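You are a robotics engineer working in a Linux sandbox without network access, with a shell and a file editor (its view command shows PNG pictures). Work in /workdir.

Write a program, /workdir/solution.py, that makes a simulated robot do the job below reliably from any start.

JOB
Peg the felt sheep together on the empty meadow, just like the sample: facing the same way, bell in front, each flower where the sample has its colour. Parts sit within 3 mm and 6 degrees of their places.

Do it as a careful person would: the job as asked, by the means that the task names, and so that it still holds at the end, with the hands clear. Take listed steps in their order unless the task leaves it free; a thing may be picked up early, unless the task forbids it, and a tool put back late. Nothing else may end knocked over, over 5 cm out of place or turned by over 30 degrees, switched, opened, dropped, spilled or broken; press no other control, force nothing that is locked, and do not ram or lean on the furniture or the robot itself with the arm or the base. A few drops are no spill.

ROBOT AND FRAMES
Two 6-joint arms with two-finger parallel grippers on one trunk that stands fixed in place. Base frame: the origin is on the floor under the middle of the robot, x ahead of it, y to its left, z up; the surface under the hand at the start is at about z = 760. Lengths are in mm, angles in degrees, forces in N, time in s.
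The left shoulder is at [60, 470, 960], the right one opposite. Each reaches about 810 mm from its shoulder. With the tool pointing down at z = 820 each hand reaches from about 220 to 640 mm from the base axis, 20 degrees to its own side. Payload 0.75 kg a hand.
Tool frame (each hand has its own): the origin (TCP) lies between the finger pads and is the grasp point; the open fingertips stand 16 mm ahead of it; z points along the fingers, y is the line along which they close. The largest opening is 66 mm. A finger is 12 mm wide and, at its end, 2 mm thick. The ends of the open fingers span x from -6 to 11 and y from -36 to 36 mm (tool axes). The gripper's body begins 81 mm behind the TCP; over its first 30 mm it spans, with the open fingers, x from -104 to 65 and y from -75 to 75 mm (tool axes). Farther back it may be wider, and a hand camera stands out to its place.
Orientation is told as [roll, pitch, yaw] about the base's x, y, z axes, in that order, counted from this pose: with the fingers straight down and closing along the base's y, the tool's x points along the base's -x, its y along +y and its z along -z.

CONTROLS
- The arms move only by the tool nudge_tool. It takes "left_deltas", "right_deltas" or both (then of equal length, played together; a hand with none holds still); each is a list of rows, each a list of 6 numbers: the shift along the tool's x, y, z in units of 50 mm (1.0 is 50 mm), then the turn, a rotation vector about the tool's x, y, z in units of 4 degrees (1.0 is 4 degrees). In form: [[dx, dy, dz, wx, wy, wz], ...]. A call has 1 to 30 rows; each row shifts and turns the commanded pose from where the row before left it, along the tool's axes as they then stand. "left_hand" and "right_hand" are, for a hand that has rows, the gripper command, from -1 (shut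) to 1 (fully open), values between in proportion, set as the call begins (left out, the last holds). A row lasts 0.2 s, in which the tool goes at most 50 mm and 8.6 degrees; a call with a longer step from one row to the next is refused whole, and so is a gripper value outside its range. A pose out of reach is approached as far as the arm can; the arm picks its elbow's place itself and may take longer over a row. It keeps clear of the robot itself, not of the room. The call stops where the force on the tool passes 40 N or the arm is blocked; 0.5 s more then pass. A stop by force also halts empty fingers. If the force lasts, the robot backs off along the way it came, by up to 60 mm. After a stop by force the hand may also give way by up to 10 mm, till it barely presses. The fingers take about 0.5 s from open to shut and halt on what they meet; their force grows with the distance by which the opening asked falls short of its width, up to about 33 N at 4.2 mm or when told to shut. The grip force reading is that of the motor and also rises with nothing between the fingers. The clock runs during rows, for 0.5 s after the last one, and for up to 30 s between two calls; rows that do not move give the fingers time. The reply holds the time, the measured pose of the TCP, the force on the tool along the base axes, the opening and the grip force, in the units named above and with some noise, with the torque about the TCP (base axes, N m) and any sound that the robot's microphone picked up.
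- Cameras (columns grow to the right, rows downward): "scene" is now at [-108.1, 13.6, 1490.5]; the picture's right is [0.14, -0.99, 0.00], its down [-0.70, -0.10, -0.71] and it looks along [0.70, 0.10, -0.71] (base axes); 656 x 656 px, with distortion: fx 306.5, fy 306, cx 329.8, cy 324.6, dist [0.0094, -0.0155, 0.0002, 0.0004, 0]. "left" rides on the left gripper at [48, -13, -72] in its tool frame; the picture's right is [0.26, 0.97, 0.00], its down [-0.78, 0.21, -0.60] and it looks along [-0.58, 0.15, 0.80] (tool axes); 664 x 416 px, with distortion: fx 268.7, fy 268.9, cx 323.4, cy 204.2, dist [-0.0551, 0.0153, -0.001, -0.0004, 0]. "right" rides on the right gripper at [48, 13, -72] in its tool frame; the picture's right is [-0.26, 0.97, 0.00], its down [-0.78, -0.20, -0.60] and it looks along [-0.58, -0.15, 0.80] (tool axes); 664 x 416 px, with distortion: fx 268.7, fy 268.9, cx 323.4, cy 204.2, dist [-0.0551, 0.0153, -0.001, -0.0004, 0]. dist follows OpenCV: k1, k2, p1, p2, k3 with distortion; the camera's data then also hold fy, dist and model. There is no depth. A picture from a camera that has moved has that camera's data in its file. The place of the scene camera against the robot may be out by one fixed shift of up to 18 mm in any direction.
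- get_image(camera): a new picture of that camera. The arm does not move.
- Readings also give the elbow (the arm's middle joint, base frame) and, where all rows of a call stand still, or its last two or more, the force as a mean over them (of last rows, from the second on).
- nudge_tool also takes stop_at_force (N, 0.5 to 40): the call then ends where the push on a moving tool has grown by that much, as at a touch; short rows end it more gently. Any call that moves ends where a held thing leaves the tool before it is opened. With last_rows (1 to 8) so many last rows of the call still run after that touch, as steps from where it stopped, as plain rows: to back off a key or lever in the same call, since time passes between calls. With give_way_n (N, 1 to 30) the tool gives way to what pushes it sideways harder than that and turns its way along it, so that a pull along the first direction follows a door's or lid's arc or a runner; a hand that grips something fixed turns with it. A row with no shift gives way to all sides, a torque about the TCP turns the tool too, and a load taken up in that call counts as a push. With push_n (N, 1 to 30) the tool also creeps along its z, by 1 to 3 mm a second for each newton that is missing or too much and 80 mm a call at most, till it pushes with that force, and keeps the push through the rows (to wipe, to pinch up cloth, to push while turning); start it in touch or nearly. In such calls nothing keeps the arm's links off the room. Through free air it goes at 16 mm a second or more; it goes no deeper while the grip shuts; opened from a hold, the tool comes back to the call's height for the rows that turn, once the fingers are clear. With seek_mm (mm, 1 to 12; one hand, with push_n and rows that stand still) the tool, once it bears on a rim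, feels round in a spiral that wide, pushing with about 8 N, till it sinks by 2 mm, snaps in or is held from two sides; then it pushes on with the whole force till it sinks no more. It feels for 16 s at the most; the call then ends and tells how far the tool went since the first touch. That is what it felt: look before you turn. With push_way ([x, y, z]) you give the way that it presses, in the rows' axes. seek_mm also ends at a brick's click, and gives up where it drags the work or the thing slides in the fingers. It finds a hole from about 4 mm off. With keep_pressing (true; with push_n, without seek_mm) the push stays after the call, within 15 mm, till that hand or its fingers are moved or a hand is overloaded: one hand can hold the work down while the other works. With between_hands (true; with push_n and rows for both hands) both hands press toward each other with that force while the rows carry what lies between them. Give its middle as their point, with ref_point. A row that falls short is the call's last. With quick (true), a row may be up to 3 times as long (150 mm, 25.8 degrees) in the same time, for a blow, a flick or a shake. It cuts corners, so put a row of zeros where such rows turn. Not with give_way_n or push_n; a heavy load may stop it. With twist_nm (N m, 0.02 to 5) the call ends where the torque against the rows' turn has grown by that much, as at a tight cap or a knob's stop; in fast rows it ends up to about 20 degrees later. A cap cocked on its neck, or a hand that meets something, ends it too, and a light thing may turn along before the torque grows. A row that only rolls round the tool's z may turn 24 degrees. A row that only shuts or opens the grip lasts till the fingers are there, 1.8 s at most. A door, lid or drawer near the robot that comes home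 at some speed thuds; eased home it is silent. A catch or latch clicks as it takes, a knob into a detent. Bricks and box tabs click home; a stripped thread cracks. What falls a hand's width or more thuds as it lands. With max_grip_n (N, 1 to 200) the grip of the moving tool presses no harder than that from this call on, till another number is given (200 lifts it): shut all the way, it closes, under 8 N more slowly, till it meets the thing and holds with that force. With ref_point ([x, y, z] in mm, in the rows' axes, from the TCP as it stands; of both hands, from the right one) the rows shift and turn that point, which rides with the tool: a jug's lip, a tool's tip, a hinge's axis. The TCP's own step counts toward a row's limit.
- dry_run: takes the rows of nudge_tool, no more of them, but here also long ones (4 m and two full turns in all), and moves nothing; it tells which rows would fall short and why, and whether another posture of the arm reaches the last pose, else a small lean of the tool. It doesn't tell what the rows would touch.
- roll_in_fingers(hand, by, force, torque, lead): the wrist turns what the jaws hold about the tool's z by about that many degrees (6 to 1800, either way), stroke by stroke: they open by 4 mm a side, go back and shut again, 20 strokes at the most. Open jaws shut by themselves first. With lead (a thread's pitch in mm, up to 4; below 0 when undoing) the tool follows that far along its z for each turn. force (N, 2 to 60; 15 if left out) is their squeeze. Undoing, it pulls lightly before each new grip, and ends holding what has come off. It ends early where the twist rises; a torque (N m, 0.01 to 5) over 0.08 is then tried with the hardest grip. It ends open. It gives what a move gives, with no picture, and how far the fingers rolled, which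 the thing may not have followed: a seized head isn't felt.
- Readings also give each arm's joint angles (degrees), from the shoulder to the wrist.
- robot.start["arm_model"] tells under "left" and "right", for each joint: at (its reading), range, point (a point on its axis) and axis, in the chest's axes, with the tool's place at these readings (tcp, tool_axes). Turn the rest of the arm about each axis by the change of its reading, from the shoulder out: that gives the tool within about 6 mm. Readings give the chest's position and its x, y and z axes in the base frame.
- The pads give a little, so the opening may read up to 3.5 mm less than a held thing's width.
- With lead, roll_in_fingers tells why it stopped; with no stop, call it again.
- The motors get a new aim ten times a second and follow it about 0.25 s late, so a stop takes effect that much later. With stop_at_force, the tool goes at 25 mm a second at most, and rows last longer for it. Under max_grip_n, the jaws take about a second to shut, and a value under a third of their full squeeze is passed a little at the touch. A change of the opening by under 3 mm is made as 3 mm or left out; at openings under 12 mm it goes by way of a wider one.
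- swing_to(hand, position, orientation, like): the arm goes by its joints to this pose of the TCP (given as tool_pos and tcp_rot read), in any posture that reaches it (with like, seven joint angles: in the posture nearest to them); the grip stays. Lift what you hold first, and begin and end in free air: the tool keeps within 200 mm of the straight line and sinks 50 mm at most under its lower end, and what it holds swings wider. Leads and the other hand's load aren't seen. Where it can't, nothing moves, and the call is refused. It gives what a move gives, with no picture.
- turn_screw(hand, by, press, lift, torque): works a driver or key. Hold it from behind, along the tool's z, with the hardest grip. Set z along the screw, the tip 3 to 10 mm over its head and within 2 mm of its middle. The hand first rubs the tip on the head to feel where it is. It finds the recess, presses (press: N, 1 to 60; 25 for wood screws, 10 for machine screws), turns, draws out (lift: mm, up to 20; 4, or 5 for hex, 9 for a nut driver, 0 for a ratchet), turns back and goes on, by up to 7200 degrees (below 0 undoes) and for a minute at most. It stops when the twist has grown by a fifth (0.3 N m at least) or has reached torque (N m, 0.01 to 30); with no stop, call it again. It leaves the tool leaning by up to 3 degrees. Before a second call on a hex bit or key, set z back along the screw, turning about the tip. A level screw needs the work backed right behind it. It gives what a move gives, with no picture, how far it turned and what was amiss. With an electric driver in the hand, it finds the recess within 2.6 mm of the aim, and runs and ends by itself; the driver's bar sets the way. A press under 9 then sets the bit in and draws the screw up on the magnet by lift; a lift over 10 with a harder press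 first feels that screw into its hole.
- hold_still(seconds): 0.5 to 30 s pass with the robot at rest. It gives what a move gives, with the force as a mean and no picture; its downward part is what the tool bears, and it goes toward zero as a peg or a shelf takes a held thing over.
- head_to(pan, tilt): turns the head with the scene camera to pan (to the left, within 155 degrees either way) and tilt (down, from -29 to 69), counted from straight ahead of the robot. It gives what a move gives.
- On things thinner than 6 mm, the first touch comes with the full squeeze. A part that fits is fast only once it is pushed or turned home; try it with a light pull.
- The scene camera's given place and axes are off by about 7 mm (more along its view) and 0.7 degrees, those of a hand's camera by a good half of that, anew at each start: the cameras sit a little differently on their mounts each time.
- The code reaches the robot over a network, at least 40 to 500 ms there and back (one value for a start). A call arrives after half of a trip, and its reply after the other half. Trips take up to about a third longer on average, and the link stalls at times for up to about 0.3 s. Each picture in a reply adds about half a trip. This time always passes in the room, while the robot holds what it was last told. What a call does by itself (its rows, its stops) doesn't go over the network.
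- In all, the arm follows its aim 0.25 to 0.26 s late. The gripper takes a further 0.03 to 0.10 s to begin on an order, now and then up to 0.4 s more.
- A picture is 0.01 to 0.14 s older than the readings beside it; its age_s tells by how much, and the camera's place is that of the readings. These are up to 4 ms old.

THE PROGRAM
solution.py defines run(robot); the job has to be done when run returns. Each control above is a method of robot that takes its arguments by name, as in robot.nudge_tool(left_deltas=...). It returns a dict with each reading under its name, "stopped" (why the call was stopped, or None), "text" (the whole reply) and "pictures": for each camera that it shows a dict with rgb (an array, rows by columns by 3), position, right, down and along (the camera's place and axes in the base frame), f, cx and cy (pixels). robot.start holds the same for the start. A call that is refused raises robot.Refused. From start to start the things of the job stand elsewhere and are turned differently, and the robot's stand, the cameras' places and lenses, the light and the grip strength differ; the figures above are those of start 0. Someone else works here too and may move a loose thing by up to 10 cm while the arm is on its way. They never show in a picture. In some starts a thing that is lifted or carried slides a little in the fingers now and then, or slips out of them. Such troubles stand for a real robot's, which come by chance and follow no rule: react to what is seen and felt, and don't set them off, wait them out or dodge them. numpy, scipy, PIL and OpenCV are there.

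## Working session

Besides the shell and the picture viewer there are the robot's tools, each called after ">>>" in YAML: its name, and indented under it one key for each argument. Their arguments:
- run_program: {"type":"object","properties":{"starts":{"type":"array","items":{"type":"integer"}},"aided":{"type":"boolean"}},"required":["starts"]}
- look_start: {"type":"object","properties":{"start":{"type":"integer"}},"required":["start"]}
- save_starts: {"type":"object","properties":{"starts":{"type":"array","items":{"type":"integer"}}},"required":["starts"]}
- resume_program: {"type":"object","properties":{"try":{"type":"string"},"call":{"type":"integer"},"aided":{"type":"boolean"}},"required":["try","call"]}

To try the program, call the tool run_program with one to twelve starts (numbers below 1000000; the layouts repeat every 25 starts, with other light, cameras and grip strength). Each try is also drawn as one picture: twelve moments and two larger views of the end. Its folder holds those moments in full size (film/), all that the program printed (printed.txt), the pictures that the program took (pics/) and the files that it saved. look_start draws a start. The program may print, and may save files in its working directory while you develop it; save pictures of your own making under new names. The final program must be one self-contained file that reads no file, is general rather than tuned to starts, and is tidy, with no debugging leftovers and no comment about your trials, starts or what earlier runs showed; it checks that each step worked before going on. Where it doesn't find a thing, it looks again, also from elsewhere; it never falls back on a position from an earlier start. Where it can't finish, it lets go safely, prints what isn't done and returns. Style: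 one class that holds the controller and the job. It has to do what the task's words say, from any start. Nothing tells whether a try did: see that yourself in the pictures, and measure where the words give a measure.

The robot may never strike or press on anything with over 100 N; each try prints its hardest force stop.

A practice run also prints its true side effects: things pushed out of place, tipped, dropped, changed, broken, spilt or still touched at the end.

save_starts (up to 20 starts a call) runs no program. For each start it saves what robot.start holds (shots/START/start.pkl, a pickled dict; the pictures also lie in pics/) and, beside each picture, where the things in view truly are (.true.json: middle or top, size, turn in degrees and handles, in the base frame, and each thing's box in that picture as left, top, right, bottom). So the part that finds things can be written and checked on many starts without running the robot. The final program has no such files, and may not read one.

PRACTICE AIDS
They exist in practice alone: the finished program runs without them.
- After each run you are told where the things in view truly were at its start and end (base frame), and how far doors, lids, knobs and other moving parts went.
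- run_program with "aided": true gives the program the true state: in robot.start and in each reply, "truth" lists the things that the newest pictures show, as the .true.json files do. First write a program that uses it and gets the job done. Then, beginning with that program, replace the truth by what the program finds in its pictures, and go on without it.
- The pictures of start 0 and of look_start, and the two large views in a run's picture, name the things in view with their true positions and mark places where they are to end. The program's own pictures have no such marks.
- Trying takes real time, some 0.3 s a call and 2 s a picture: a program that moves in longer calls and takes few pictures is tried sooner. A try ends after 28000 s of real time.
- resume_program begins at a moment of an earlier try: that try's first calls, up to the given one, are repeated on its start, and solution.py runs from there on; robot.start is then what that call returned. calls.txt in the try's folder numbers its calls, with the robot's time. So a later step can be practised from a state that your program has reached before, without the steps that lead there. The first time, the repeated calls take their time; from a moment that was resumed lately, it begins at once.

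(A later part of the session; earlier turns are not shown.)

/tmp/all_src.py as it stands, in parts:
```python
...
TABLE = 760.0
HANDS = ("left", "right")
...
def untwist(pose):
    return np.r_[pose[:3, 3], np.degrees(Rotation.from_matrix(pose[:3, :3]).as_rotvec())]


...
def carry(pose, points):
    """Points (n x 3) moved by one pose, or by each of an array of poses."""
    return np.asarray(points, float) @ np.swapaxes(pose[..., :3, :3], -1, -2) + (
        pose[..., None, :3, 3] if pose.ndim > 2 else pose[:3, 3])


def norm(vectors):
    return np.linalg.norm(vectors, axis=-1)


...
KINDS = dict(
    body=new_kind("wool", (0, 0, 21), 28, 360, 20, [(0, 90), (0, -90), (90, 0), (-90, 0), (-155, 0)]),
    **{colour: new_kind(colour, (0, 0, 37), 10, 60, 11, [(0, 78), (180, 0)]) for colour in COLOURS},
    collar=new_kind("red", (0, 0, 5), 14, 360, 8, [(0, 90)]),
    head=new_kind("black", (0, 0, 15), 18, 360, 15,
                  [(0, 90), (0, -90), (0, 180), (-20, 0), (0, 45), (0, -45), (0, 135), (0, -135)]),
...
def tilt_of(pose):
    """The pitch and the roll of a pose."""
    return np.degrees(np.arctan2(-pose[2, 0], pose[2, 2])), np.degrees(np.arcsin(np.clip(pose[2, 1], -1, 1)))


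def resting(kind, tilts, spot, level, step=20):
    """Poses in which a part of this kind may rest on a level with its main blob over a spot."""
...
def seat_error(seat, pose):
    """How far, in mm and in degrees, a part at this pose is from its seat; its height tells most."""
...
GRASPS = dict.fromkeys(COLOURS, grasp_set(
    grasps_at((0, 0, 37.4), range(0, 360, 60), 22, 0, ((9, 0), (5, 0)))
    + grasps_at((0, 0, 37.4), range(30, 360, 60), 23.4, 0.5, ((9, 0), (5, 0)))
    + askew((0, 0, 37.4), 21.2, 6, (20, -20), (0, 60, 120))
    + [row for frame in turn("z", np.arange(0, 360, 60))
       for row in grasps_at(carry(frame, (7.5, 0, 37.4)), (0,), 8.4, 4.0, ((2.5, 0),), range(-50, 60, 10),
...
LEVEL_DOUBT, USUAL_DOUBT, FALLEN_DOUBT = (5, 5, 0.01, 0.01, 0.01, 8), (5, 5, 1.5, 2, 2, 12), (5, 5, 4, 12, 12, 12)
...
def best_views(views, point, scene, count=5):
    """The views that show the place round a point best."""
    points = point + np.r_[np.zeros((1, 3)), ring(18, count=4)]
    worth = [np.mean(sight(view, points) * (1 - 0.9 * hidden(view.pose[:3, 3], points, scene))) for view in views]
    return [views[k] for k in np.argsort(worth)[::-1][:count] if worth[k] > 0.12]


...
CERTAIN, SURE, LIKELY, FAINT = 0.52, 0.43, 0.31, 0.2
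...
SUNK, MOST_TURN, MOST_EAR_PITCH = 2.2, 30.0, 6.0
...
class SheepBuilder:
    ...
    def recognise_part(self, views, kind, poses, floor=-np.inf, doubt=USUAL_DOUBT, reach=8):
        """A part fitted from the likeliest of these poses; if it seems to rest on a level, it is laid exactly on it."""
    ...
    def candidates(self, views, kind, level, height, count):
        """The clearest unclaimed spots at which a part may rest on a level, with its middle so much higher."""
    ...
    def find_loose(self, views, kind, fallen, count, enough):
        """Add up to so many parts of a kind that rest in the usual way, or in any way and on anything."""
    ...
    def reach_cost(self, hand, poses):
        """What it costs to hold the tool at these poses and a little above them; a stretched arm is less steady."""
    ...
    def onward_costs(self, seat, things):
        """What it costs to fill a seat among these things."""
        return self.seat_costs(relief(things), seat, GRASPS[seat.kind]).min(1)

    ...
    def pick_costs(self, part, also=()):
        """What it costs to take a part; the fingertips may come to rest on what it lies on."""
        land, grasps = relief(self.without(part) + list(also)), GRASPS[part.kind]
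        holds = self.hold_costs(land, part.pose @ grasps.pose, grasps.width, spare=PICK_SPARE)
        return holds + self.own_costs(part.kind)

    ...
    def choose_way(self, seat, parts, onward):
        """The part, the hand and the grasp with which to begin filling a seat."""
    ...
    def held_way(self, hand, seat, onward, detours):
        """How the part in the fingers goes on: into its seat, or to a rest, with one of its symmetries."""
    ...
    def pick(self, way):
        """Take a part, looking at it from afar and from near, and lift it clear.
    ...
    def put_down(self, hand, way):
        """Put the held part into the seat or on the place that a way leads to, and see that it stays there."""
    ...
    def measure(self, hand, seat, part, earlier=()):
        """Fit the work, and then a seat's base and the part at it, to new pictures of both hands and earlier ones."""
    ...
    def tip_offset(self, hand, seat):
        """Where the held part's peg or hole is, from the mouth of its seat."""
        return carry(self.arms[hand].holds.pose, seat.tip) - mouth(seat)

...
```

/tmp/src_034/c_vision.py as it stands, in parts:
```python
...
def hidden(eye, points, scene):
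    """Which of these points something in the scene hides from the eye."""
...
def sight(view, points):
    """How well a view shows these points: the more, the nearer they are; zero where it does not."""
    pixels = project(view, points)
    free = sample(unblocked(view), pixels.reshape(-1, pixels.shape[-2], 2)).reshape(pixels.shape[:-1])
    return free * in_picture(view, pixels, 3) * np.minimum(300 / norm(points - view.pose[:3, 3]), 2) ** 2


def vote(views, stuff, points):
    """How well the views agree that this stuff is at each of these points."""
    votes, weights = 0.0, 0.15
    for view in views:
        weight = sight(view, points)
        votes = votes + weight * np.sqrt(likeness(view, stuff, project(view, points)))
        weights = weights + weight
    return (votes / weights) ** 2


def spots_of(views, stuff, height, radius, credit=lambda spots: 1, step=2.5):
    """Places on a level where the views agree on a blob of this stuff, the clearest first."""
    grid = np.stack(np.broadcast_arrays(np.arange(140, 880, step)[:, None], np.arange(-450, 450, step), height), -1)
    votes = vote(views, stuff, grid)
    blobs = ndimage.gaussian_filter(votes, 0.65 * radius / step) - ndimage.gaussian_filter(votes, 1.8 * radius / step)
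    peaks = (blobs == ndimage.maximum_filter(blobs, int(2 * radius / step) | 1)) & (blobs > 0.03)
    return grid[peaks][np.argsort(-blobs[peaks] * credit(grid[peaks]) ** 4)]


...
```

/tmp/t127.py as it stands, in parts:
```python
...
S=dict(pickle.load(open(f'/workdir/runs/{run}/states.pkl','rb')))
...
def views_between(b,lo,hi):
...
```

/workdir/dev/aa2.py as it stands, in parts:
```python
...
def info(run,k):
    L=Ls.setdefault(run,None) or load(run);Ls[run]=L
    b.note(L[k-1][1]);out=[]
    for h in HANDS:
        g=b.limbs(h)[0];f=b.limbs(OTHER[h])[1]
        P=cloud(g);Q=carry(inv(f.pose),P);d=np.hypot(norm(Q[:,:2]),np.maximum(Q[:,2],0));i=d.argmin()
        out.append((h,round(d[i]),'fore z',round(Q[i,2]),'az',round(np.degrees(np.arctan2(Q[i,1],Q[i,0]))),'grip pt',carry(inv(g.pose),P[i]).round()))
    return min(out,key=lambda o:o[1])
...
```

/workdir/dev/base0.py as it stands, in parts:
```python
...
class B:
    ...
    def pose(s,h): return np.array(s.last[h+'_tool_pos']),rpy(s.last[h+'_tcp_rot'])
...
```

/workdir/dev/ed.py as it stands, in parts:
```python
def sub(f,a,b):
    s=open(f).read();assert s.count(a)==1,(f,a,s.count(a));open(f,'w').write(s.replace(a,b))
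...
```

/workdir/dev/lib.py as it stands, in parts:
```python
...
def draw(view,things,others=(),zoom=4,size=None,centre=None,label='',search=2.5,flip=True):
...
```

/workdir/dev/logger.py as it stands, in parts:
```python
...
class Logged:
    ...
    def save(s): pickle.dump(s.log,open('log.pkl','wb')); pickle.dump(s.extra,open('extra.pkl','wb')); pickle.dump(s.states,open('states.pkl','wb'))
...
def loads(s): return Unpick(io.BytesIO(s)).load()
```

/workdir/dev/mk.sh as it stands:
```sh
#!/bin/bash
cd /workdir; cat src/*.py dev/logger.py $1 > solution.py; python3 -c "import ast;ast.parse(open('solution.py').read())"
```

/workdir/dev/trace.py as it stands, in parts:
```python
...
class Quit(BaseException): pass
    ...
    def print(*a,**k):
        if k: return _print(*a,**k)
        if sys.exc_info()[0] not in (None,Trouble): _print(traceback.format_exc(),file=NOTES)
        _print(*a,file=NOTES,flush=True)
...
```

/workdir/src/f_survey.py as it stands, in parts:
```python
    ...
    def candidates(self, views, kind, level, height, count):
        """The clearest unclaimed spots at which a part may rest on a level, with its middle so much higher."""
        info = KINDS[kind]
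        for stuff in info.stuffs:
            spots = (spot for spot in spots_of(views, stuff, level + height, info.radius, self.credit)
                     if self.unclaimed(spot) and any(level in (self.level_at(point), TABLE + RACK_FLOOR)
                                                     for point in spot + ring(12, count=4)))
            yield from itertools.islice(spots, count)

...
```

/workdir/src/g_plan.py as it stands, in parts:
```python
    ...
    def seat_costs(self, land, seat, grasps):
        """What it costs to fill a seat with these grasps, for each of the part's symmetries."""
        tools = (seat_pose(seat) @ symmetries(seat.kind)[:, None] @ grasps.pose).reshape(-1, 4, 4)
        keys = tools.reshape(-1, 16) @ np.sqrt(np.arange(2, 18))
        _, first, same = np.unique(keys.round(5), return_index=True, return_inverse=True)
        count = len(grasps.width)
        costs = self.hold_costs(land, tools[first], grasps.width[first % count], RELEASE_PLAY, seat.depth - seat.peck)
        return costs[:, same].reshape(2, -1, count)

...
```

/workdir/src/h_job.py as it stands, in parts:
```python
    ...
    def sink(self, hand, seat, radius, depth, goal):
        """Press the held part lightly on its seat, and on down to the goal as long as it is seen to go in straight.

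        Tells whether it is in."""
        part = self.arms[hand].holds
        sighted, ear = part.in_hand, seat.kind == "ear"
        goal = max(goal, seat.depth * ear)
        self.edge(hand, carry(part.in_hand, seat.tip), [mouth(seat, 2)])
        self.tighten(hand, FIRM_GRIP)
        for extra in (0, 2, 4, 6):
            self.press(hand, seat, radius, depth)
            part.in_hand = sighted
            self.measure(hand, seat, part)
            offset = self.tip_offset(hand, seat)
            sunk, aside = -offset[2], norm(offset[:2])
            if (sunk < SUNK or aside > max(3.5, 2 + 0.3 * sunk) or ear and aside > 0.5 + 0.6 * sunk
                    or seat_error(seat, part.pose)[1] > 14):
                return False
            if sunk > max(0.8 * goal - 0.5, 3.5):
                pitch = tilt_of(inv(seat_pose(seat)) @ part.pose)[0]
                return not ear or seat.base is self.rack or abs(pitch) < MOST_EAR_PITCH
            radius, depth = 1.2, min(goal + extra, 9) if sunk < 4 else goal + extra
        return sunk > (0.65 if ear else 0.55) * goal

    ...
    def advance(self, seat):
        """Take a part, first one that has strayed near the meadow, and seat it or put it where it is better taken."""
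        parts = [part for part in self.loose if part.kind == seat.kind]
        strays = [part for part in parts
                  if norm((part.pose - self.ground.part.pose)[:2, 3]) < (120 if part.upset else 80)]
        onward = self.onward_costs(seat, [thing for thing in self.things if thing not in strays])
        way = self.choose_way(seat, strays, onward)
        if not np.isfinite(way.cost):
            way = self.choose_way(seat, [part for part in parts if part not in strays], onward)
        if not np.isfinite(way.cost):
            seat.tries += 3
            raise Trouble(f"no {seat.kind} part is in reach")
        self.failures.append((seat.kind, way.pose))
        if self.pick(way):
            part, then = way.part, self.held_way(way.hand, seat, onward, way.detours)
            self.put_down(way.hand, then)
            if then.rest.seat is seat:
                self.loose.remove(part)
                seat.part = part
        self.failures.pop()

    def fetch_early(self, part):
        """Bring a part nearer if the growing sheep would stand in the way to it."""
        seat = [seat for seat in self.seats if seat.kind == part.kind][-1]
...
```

```bash
cd /workdir && cat > /tmp/e1.py <<'EOF'
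exec(open('dev/ed.py').read())
sub(G,'''        keys = tools.reshape(-1, 16) @ np.sqrt(np.arange(2, 18))
        _, first, same = np.unique(keys.round(5), return_index=True, return_inverse=True)
''','''        _, first, same = np.unique(tools.reshape(-1, 16).round(3), axis=0, return_index=True, return_inverse=True)
''')
sub(G,"return costs[:, same].reshape(2, -1, count)","return costs[:, same.ravel()].reshape(2, -1, count)")
sub(H,'''        self.failures.append((seat.kind, way.pose))
        if self.pick(way):
            part, then = way.part, self.held_way(way.hand, seat, onward, way.detours)
            self.put_down(way.hand, then)
            if then.rest.seat is seat:
                self.loose.remove(part)
                seat.part = part
        self.failures.pop()
''','''        self.failures.append((seat.kind, way.pose))
        if self.pick(way):
            part, then = way.part, self.held_way(way.hand, seat, onward, way.detours)
            self.put_down(way.hand, then)
            if then.rest.seat is seat:
                self.loose.remove(part)
                seat.part = part
            elif not way.detours:
                return
        self.failures.pop()
''')
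sub(H,'''            seat.tries += 3
''','''            seat.tries += 3
            self.misses += [carry(part.pose, KINDS[part.kind].middle) for part in parts]
''')
sub(H,'''            part.in_hand = sighted
            self.measure(hand, seat, part)
            offset = self.tip_offset(hand, seat)
            sunk, aside = -offset[2], norm(offset[:2])
            if (sunk < SUNK or aside > max(3.5, 2 + 0.3 * sunk) or ear and aside > 0.5 + 0.6 * sunk
                    or seat_error(seat, part.pose)[1] > 14):
''','''            part.in_hand, lowered = sighted, -self.tip_offset(hand, seat)[2]
            self.measure(hand, seat, part)
            offset = self.tip_offset(hand, seat)
            sunk, aside = -offset[2], norm(offset[:2])
            if (not SUNK < sunk < lowered + 2.8 or aside > max(3.5, 2 + 0.3 * sunk) or ear and aside > 0.5 + 0.6 * sunk
                    or seat_error(seat, part.pose)[1] > 14):
''')
sub(C,'''def vote(views, stuff, points):
    """How well the views agree that this stuff is at each of these points."""
    votes, weights = 0.0, 0.15
    for view in views:
        weight = sight(view, points)
''','''def vote(views, stuff, points, screens=()):
    """How well the views agree that this stuff is at each of these points, as far as the screens let them see."""
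    votes, weights = 0.0, 0.15
    for view in views:
        weight = sight(view, points)
        weight *= ~hidden(view.pose[:3, 3], points.reshape(-1, 3), screens).reshape(weight.shape)
''')
sub(C,"def spots_of(views, stuff, height, radius, credit=lambda spots: 1, step=2.5):","def spots_of(views, stuff, height, radius, credit=lambda spots: 1, screens=(), step=2.5):")
sub(C,"votes = vote(views, stuff, grid)","votes = vote(views, stuff, grid, screens)")
sub(F,'''        info = KINDS[kind]
        for stuff in info.stuffs:
            spots = (spot for spot in spots_of(views, stuff, level + height, info.radius, self.credit)
''','''        info, screens = KINDS[kind], [seat.part for seat in self.seats if seat.part and seat.kind in ("body", "head")]
        for stuff in info.stuffs:
            spots = (spot for spot in spots_of(views, stuff, level + height, info.radius, self.credit, screens)
''')
EOF
python /tmp/e1.py; grep -n "^def hit_depths" -A18 src/c_vision.py; cat > /tmp/t127b.py <<'EOF'
__name__='x'
exec(open('/tmp/t127.py').read())
b=loads(S[807])
V=views_between(b,807,847);print(len(V))
b.loose=[p for p in b.loose if p.kind!='ear']
for n in (8,14):
  for level in (TABLE,):
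    t=time.time()
    print(n,level,np.array(list(b.candidates(V[:n],'ear',level,8,4))).round(),time.time()-t)
t=time.time()
print(b.find_loose(V[:8],'ear',True,1,SURE),time.time()-t)
for p in b.loose: print(p.kind,p.rating,untwist(p.pose).round(),np.round(tilt_of(p.pose)),p.upset,b.pick_costs(p).min(1))
seat=b.seats[13]
parts=[p for p in b.loose if p.kind=='ear']
t=time.time()
on=b.onward_costs(seat,b.things);w=b.choose_way(seat,parts,on);print(w.cost,time.time()-t)
EOF
python /tmp/t127b.py
```

```text
124:def hit_depths(eye, ways, pose, piece):
125-    """How far each ray goes before it enters a convex piece; infinite where it misses."""
126-    eye, ways = carry(inv(pose), eye), ways @ pose[:3, :3]
127-    depths = np.full(len(ways), np.inf)
128-    ahead = ways @ (piece.centre - eye)
129-    near = np.flatnonzero(np.sum((piece.centre - eye) ** 2) - ahead ** 2 < piece.radius ** 2)
130-    if len(near):
131-        slope = ways[near] @ piece.planes[:, :3].T
132-        cross = -(piece.planes[:, :3] @ eye + piece.planes[:, 3]) / np.where(np.abs(slope) < 1e-9, 1e-9, slope)
133-        enter = np.where(slope < 0, cross, 0.0).max(1)
134-        leave = np.where(slope >= 0, cross, np.inf).min(1)
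135-        depths[near] = np.where(enter < leave, enter, np.inf)
136-    return depths
137-
138-
139-def hidden(eye, points, scene):
140-    """Which of these points something in the scene hides from the eye."""
141-    depth = norm(points - eye)
142-    ways = (points - eye) / depth[:, None]
[33, 70, 108, 159, 210, 249, 299, 335, 372, 396, 455, 517, 565, 586, 623, 645, 748, 768, 807, 852, 895, 936, 1017]
14
8 760.0 [[ 780. -158.  768.]
 [ 622. -110.  768.]
 [ 878. -125.  768.]
 [ 808.   78.  768.]
 [ 568.   18.  768.]] 0.6061112880706787
14 760.0 [[ 778. -165.  768.]
 [ 622. -110.  768.]
 [ 878. -128.  768.]
 [ 808.   80.  768.]
 [ 570.   18.  768.]] 0.9234552383422852
False 19.5421884059906
tuft 0.5238311211590336 [557.  65. 760.   0.   0.   5.] [0. 0.] False [0.33 2.6 ]
inf 0.35088682174682617
```

```bash
cd /workdir && cat > /tmp/t127b.py <<'EOF'
__name__='x'
exec(open('/tmp/t127.py').read())
b=loads(S[807])
V=views_between(b,807,847);print(len(V))
b.loose=[p for p in b.loose if p.kind!='ear']
old=b.recognise_part;F=[]
def rp(*a,**k):
    r=old(*a,**k);F.append(r)
    if r.rating: print(len(a[2]),carry(a[2][0],KINDS['ear'].middle).round(),'r %.2f m %.2f'%(r.rating,r.match),carry(r.pose,KINDS['ear'].middle).round(),np.round(tilt_of(r.pose)))
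    return r
b.recognise_part=rp
print(b.find_loose(V,'ear',True,1,LIKELY))
for p in b.loose: print(p.kind,p.rating,untwist(p.pose).round(),np.round(tilt_of(p.pose)),p.upset,b.pick_costs(p).min(1))
near=[f for f in F if f.rating and norm(f.pose[:2,3]-[627,-98])<40]
p=max(near,key=lambda f:f.rating)
vs=best_views(V,np.array([622,-110,768.]),b.things)
tiles=[cv2.resize(draw(v,[p],b.things,zoom=6,size=50),(300,300)) for v in vs]
Image.fromarray(np.hstack(tiles)).save('/workdir/v_a.png')
b.loose=[q for q in b.loose if q.kind!='ear']+[p]
print(b.pick_costs(p).min(1))
seat=b.seats[13]
t=time.time()
on=b.onward_costs(seat,b.things);w=b.choose_way(seat,[p],on);print(w.cost,time.time()-t)
EOF
python /tmp/t127b.py
```

```text
[33, 70, 108, 159, 210, 249, 299, 335, 372, 396, 455, 517, 565, 586, 623, 645, 748, 768, 807, 852, 895, 936, 1017]
14
90 [ 778. -165.  769.] r 0.09 m 0.27 [ 781. -175.  768.] [  9. -26.]
90 [ 622. -110.  769.] r 0.36 m 0.67 [ 619. -102.  768.] [-152.  -13.]
90 [ 878. -128.  769.] r 0.31 m 0.65 [ 875. -128.  769.] [-15. -28.]
90 [808.  80. 769.] r 0.33 m 0.68 [813.  86. 767.] [-174.   -2.]
54 [ 648. -182.  775.] r 0.26 m 0.35 [ 650. -182.  769.] [  6. -78.]
54 [ 618. -110.  775.] r 0.29 m 0.54 [619. -97. 767.] [-52. -67.]
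54 [510. -38. 775.] r 0.26 m 0.41 [513. -35. 768.] [ 69. -67.]
90 [385.  50. 783.] r 0.04 m 0.05 [391.  53. 780.] [-176.    1.]
90 [425.  80. 783.] r 0.09 m 0.17 [432.  83. 781.] [162.   5.]
90 [458.  48. 783.] r 0.11 m 0.20 [465.  53. 781.] [179.   7.]
90 [455. 105. 783.] r 0.08 m 0.15 [454. 106. 781.] [-178.    7.]
54 [422.  78. 789.] r 0.06 m 0.11 [421.  84. 790.] [  5. -80.]
54 [392.  55. 789.] r 0.03 m 0.05 [394.  61. 789.] [  2. -70.]
54 [448. 100. 789.] r 0.10 m 0.17 [461. 104. 789.] [ 25. -69.]
54 [452.  45. 789.] r 0.10 m 0.20 [459.  47. 790.] [-34. -84.]
90 [592.  -5. 789.] r 0.22 m 0.71 [584.  -6. 792.] [-13. -46.]
90 [502. -42. 789.] r 0.28 m 0.53 [506. -40. 775.] [-175.   -1.]
90 [552.  20. 789.] r 0.23 m 0.41 [549.  14. 780.] [-172.   -3.]
90 [ 542. -118.  789.] r 0.12 m 0.20 [ 535. -115.  781.] [175.   8.]
90 [505. -85. 789.] r 0.13 m 0.20 [500. -85. 774.] [-68.  -7.]
True
tuft 0.5238311211590336 [557.  65. 760.   0.   0.   5.] [0. 0.] False [0.33 2.6 ]
ear 0.35503102857765584 [ 610.  -98.  782. -155.  -29.  -35.] [-152.  -13.] True [inf inf]
[inf inf]
inf 0.48183608055114746
```

View /workdir/v_a.png

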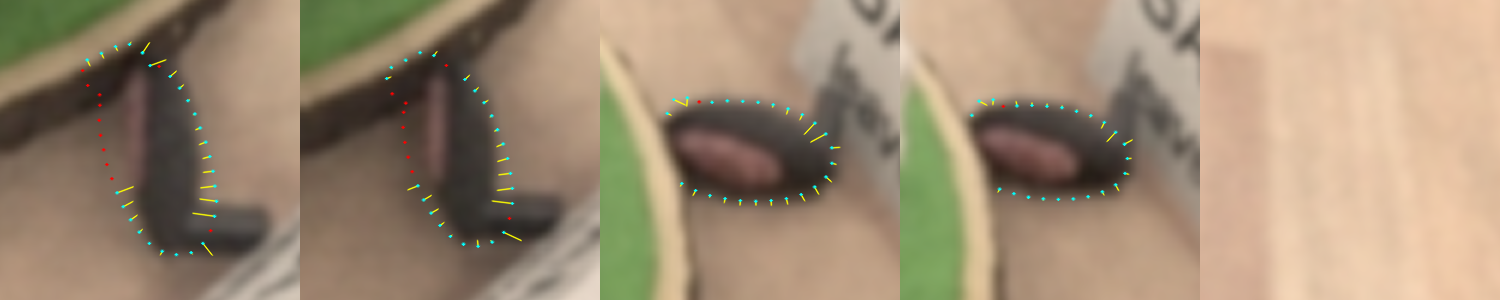

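```bash
cd /workdir && cat > /tmp/t127c.py <<'EOF'
__name__='x'
exec(open('/tmp/t127.py').read())
b=loads(S[807])
V=views_between(b,807,852);print(len(V))
b.loose=[p for p in b.loose if p.kind!='ear']
info=KINDS['ear'];mid=np.array([621,-106,768.])
best=None
for vs in (V[:14],V[7:8]):
  for tilt in info.usual+info.fallen+info.tipping:
    r=b.recognise_part(vs,'ear',resting('ear',[tilt],mid,TABLE),doubt=FALLEN_DOUBT,reach=14)
    print(tilt,'r %.2f m %.2f'%(r.rating,r.match),carry(r.pose,KINDS['ear'].middle).round(),np.round(tilt_of(r.pose)))
    if best is None or r.rating>best.rating: best=r
p=best
b.loose.append(p)
print(b.pick_costs(p).min(1))
G=GRASPS['ear']
print([b.reach_cost(h,p.pose@G.pose).min() for h in HANDS])
seat=b.seats[13]
t=time.time()
on=b.onward_costs(seat,b.things);w=b.choose_way(seat,[p],on);print(w.cost,time.time()-t)
b.fixtures=b.fixtures[:1];print('nosign',b.pick_costs(p).min(1))
EOF
python /tmp/t127c.py
```

```text
[33, 70, 108, 159, 210, 249, 299, 335, 372, 396, 455, 517, 565, 586, 623, 645, 748, 768, 807, 852, 895, 936, 1017]
15
(12.6, -28.4) r 0.27 m 0.54 [ 618. -100.  770.] [ -7. -19.]
(-12.6, -28.4) r 0.26 m 0.51 [ 619. -101.  771.] [-21. -11.]
(73, 0) r 0.28 m 0.50 [612. -97. 768.] [81. -1.]
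(-73, 0) r 0.33 m 0.74 [ 620. -101.  768.] [-90.  -1.]
(180, 0) r 0.34 m 0.67 [ 619. -105.  768.] [171.  13.]
(0, -65) r 0.30 m 0.54 [614. -93. 768.] [ 25. -58.]
(0, -80) r 0.31 m 0.53 [615. -95. 767.] [ 35. -60.]
(0, 20) r 0.31 m 0.55 [ 618. -105.  768.] [-29.  23.]
(12.6, -28.4) r 0.31 m 0.53 [ 618. -100.  768.] [  3. -26.]
(-12.6, -28.4) r 0.30 m 0.51 [ 619. -100.  769.] [ -6. -27.]
(73, 0) r 0.00 m 0.65 [610. -94. 767.] [72.  0.]
(-73, 0) r 0.51 m 0.91 [ 623. -104.  768.] [-87.  -6.]
(180, 0) r 0.40 m 0.67 [ 626. -112.  767.] [-176.    6.]
(0, -65) r 0.38 m 0.64 [614. -98. 775.] [ 12. -62.]
(0, -80) r 0.39 m 0.64 [ 619. -106.  776.] [-67. -69.]
(0, 20) r 0.23 m 0.40 [ 623. -114.  777.] [ 9. 33.]
[inf inf]
[np.float64(inf), np.float64(0.6040452376226453)]
inf 0.5516471862792969
nosign [inf inf]
```

```bash
cd /workdir && bash dev/mk.sh dev/trace.py && timeout 300 python dev/dry.py 14 0 >/tmp/dry.out 2>&1; grep -c DONE /tmp/dry/14_0/notes.txt; tail -3 /tmp/dry/14_0/notes.txt; cat src/*.py > solution.py; python -m py_compile solution.py; awk 'length>120' solution.py | wc -l; python -m pyflakes solution.py 2>&1 | head; grep -n "open(\|print(" solution.py; head -30 solution.py; cp -r src /tmp/src_035; md5sum solution.py
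```

```text
15
[t991 c569] LETGO {'left': (66.0, False), 'right': (66.0, False)}
the sheep is finished
END 1007.7000000000752 111.428950548172
0
python3.13: No module named pyflakes
2241:                print(f"{trouble}; looking again")
2274:                print(trouble)
2277:        print("not done: " + ", ".join(missing) if missing else "the sheep is finished")
"""Peg the felt sheep together on the empty meadow, like the sample.

The robot calibrates its arms and cameras on the meadow, reads the sample and finds the parts by fitting their shapes
to its pictures. It then fills one seat after another: legs and flowers, body, tail, collar, head, ears and topknot.
One hand carries a part while the other hand's camera watches it go in. After any trouble it looks at everything anew.

Lengths are in mm, angles in degrees, poses are 4 x 4 matrices in the base frame.
"""
import contextlib
import functools
import itertools
from types import SimpleNamespace as Record

import cv2
import numpy as np
from scipy import ndimage
from scipy.spatial import ConvexHull, KDTree
from scipy.spatial.transform import Rotation

TABLE = 760.0
HANDS = ("left", "right")
OTHER = {"left": "right", "right": "left"}
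FULL_OPEN = 66.0


# ---------------------------------------------------------------- geometry

def shift(x=0.0, y=0.0, z=0.0):
    pose = np.eye(4)
    pose[:3, 3] = x, y, z
066bfd32a6c47196f81161031964679b  solution.py
```

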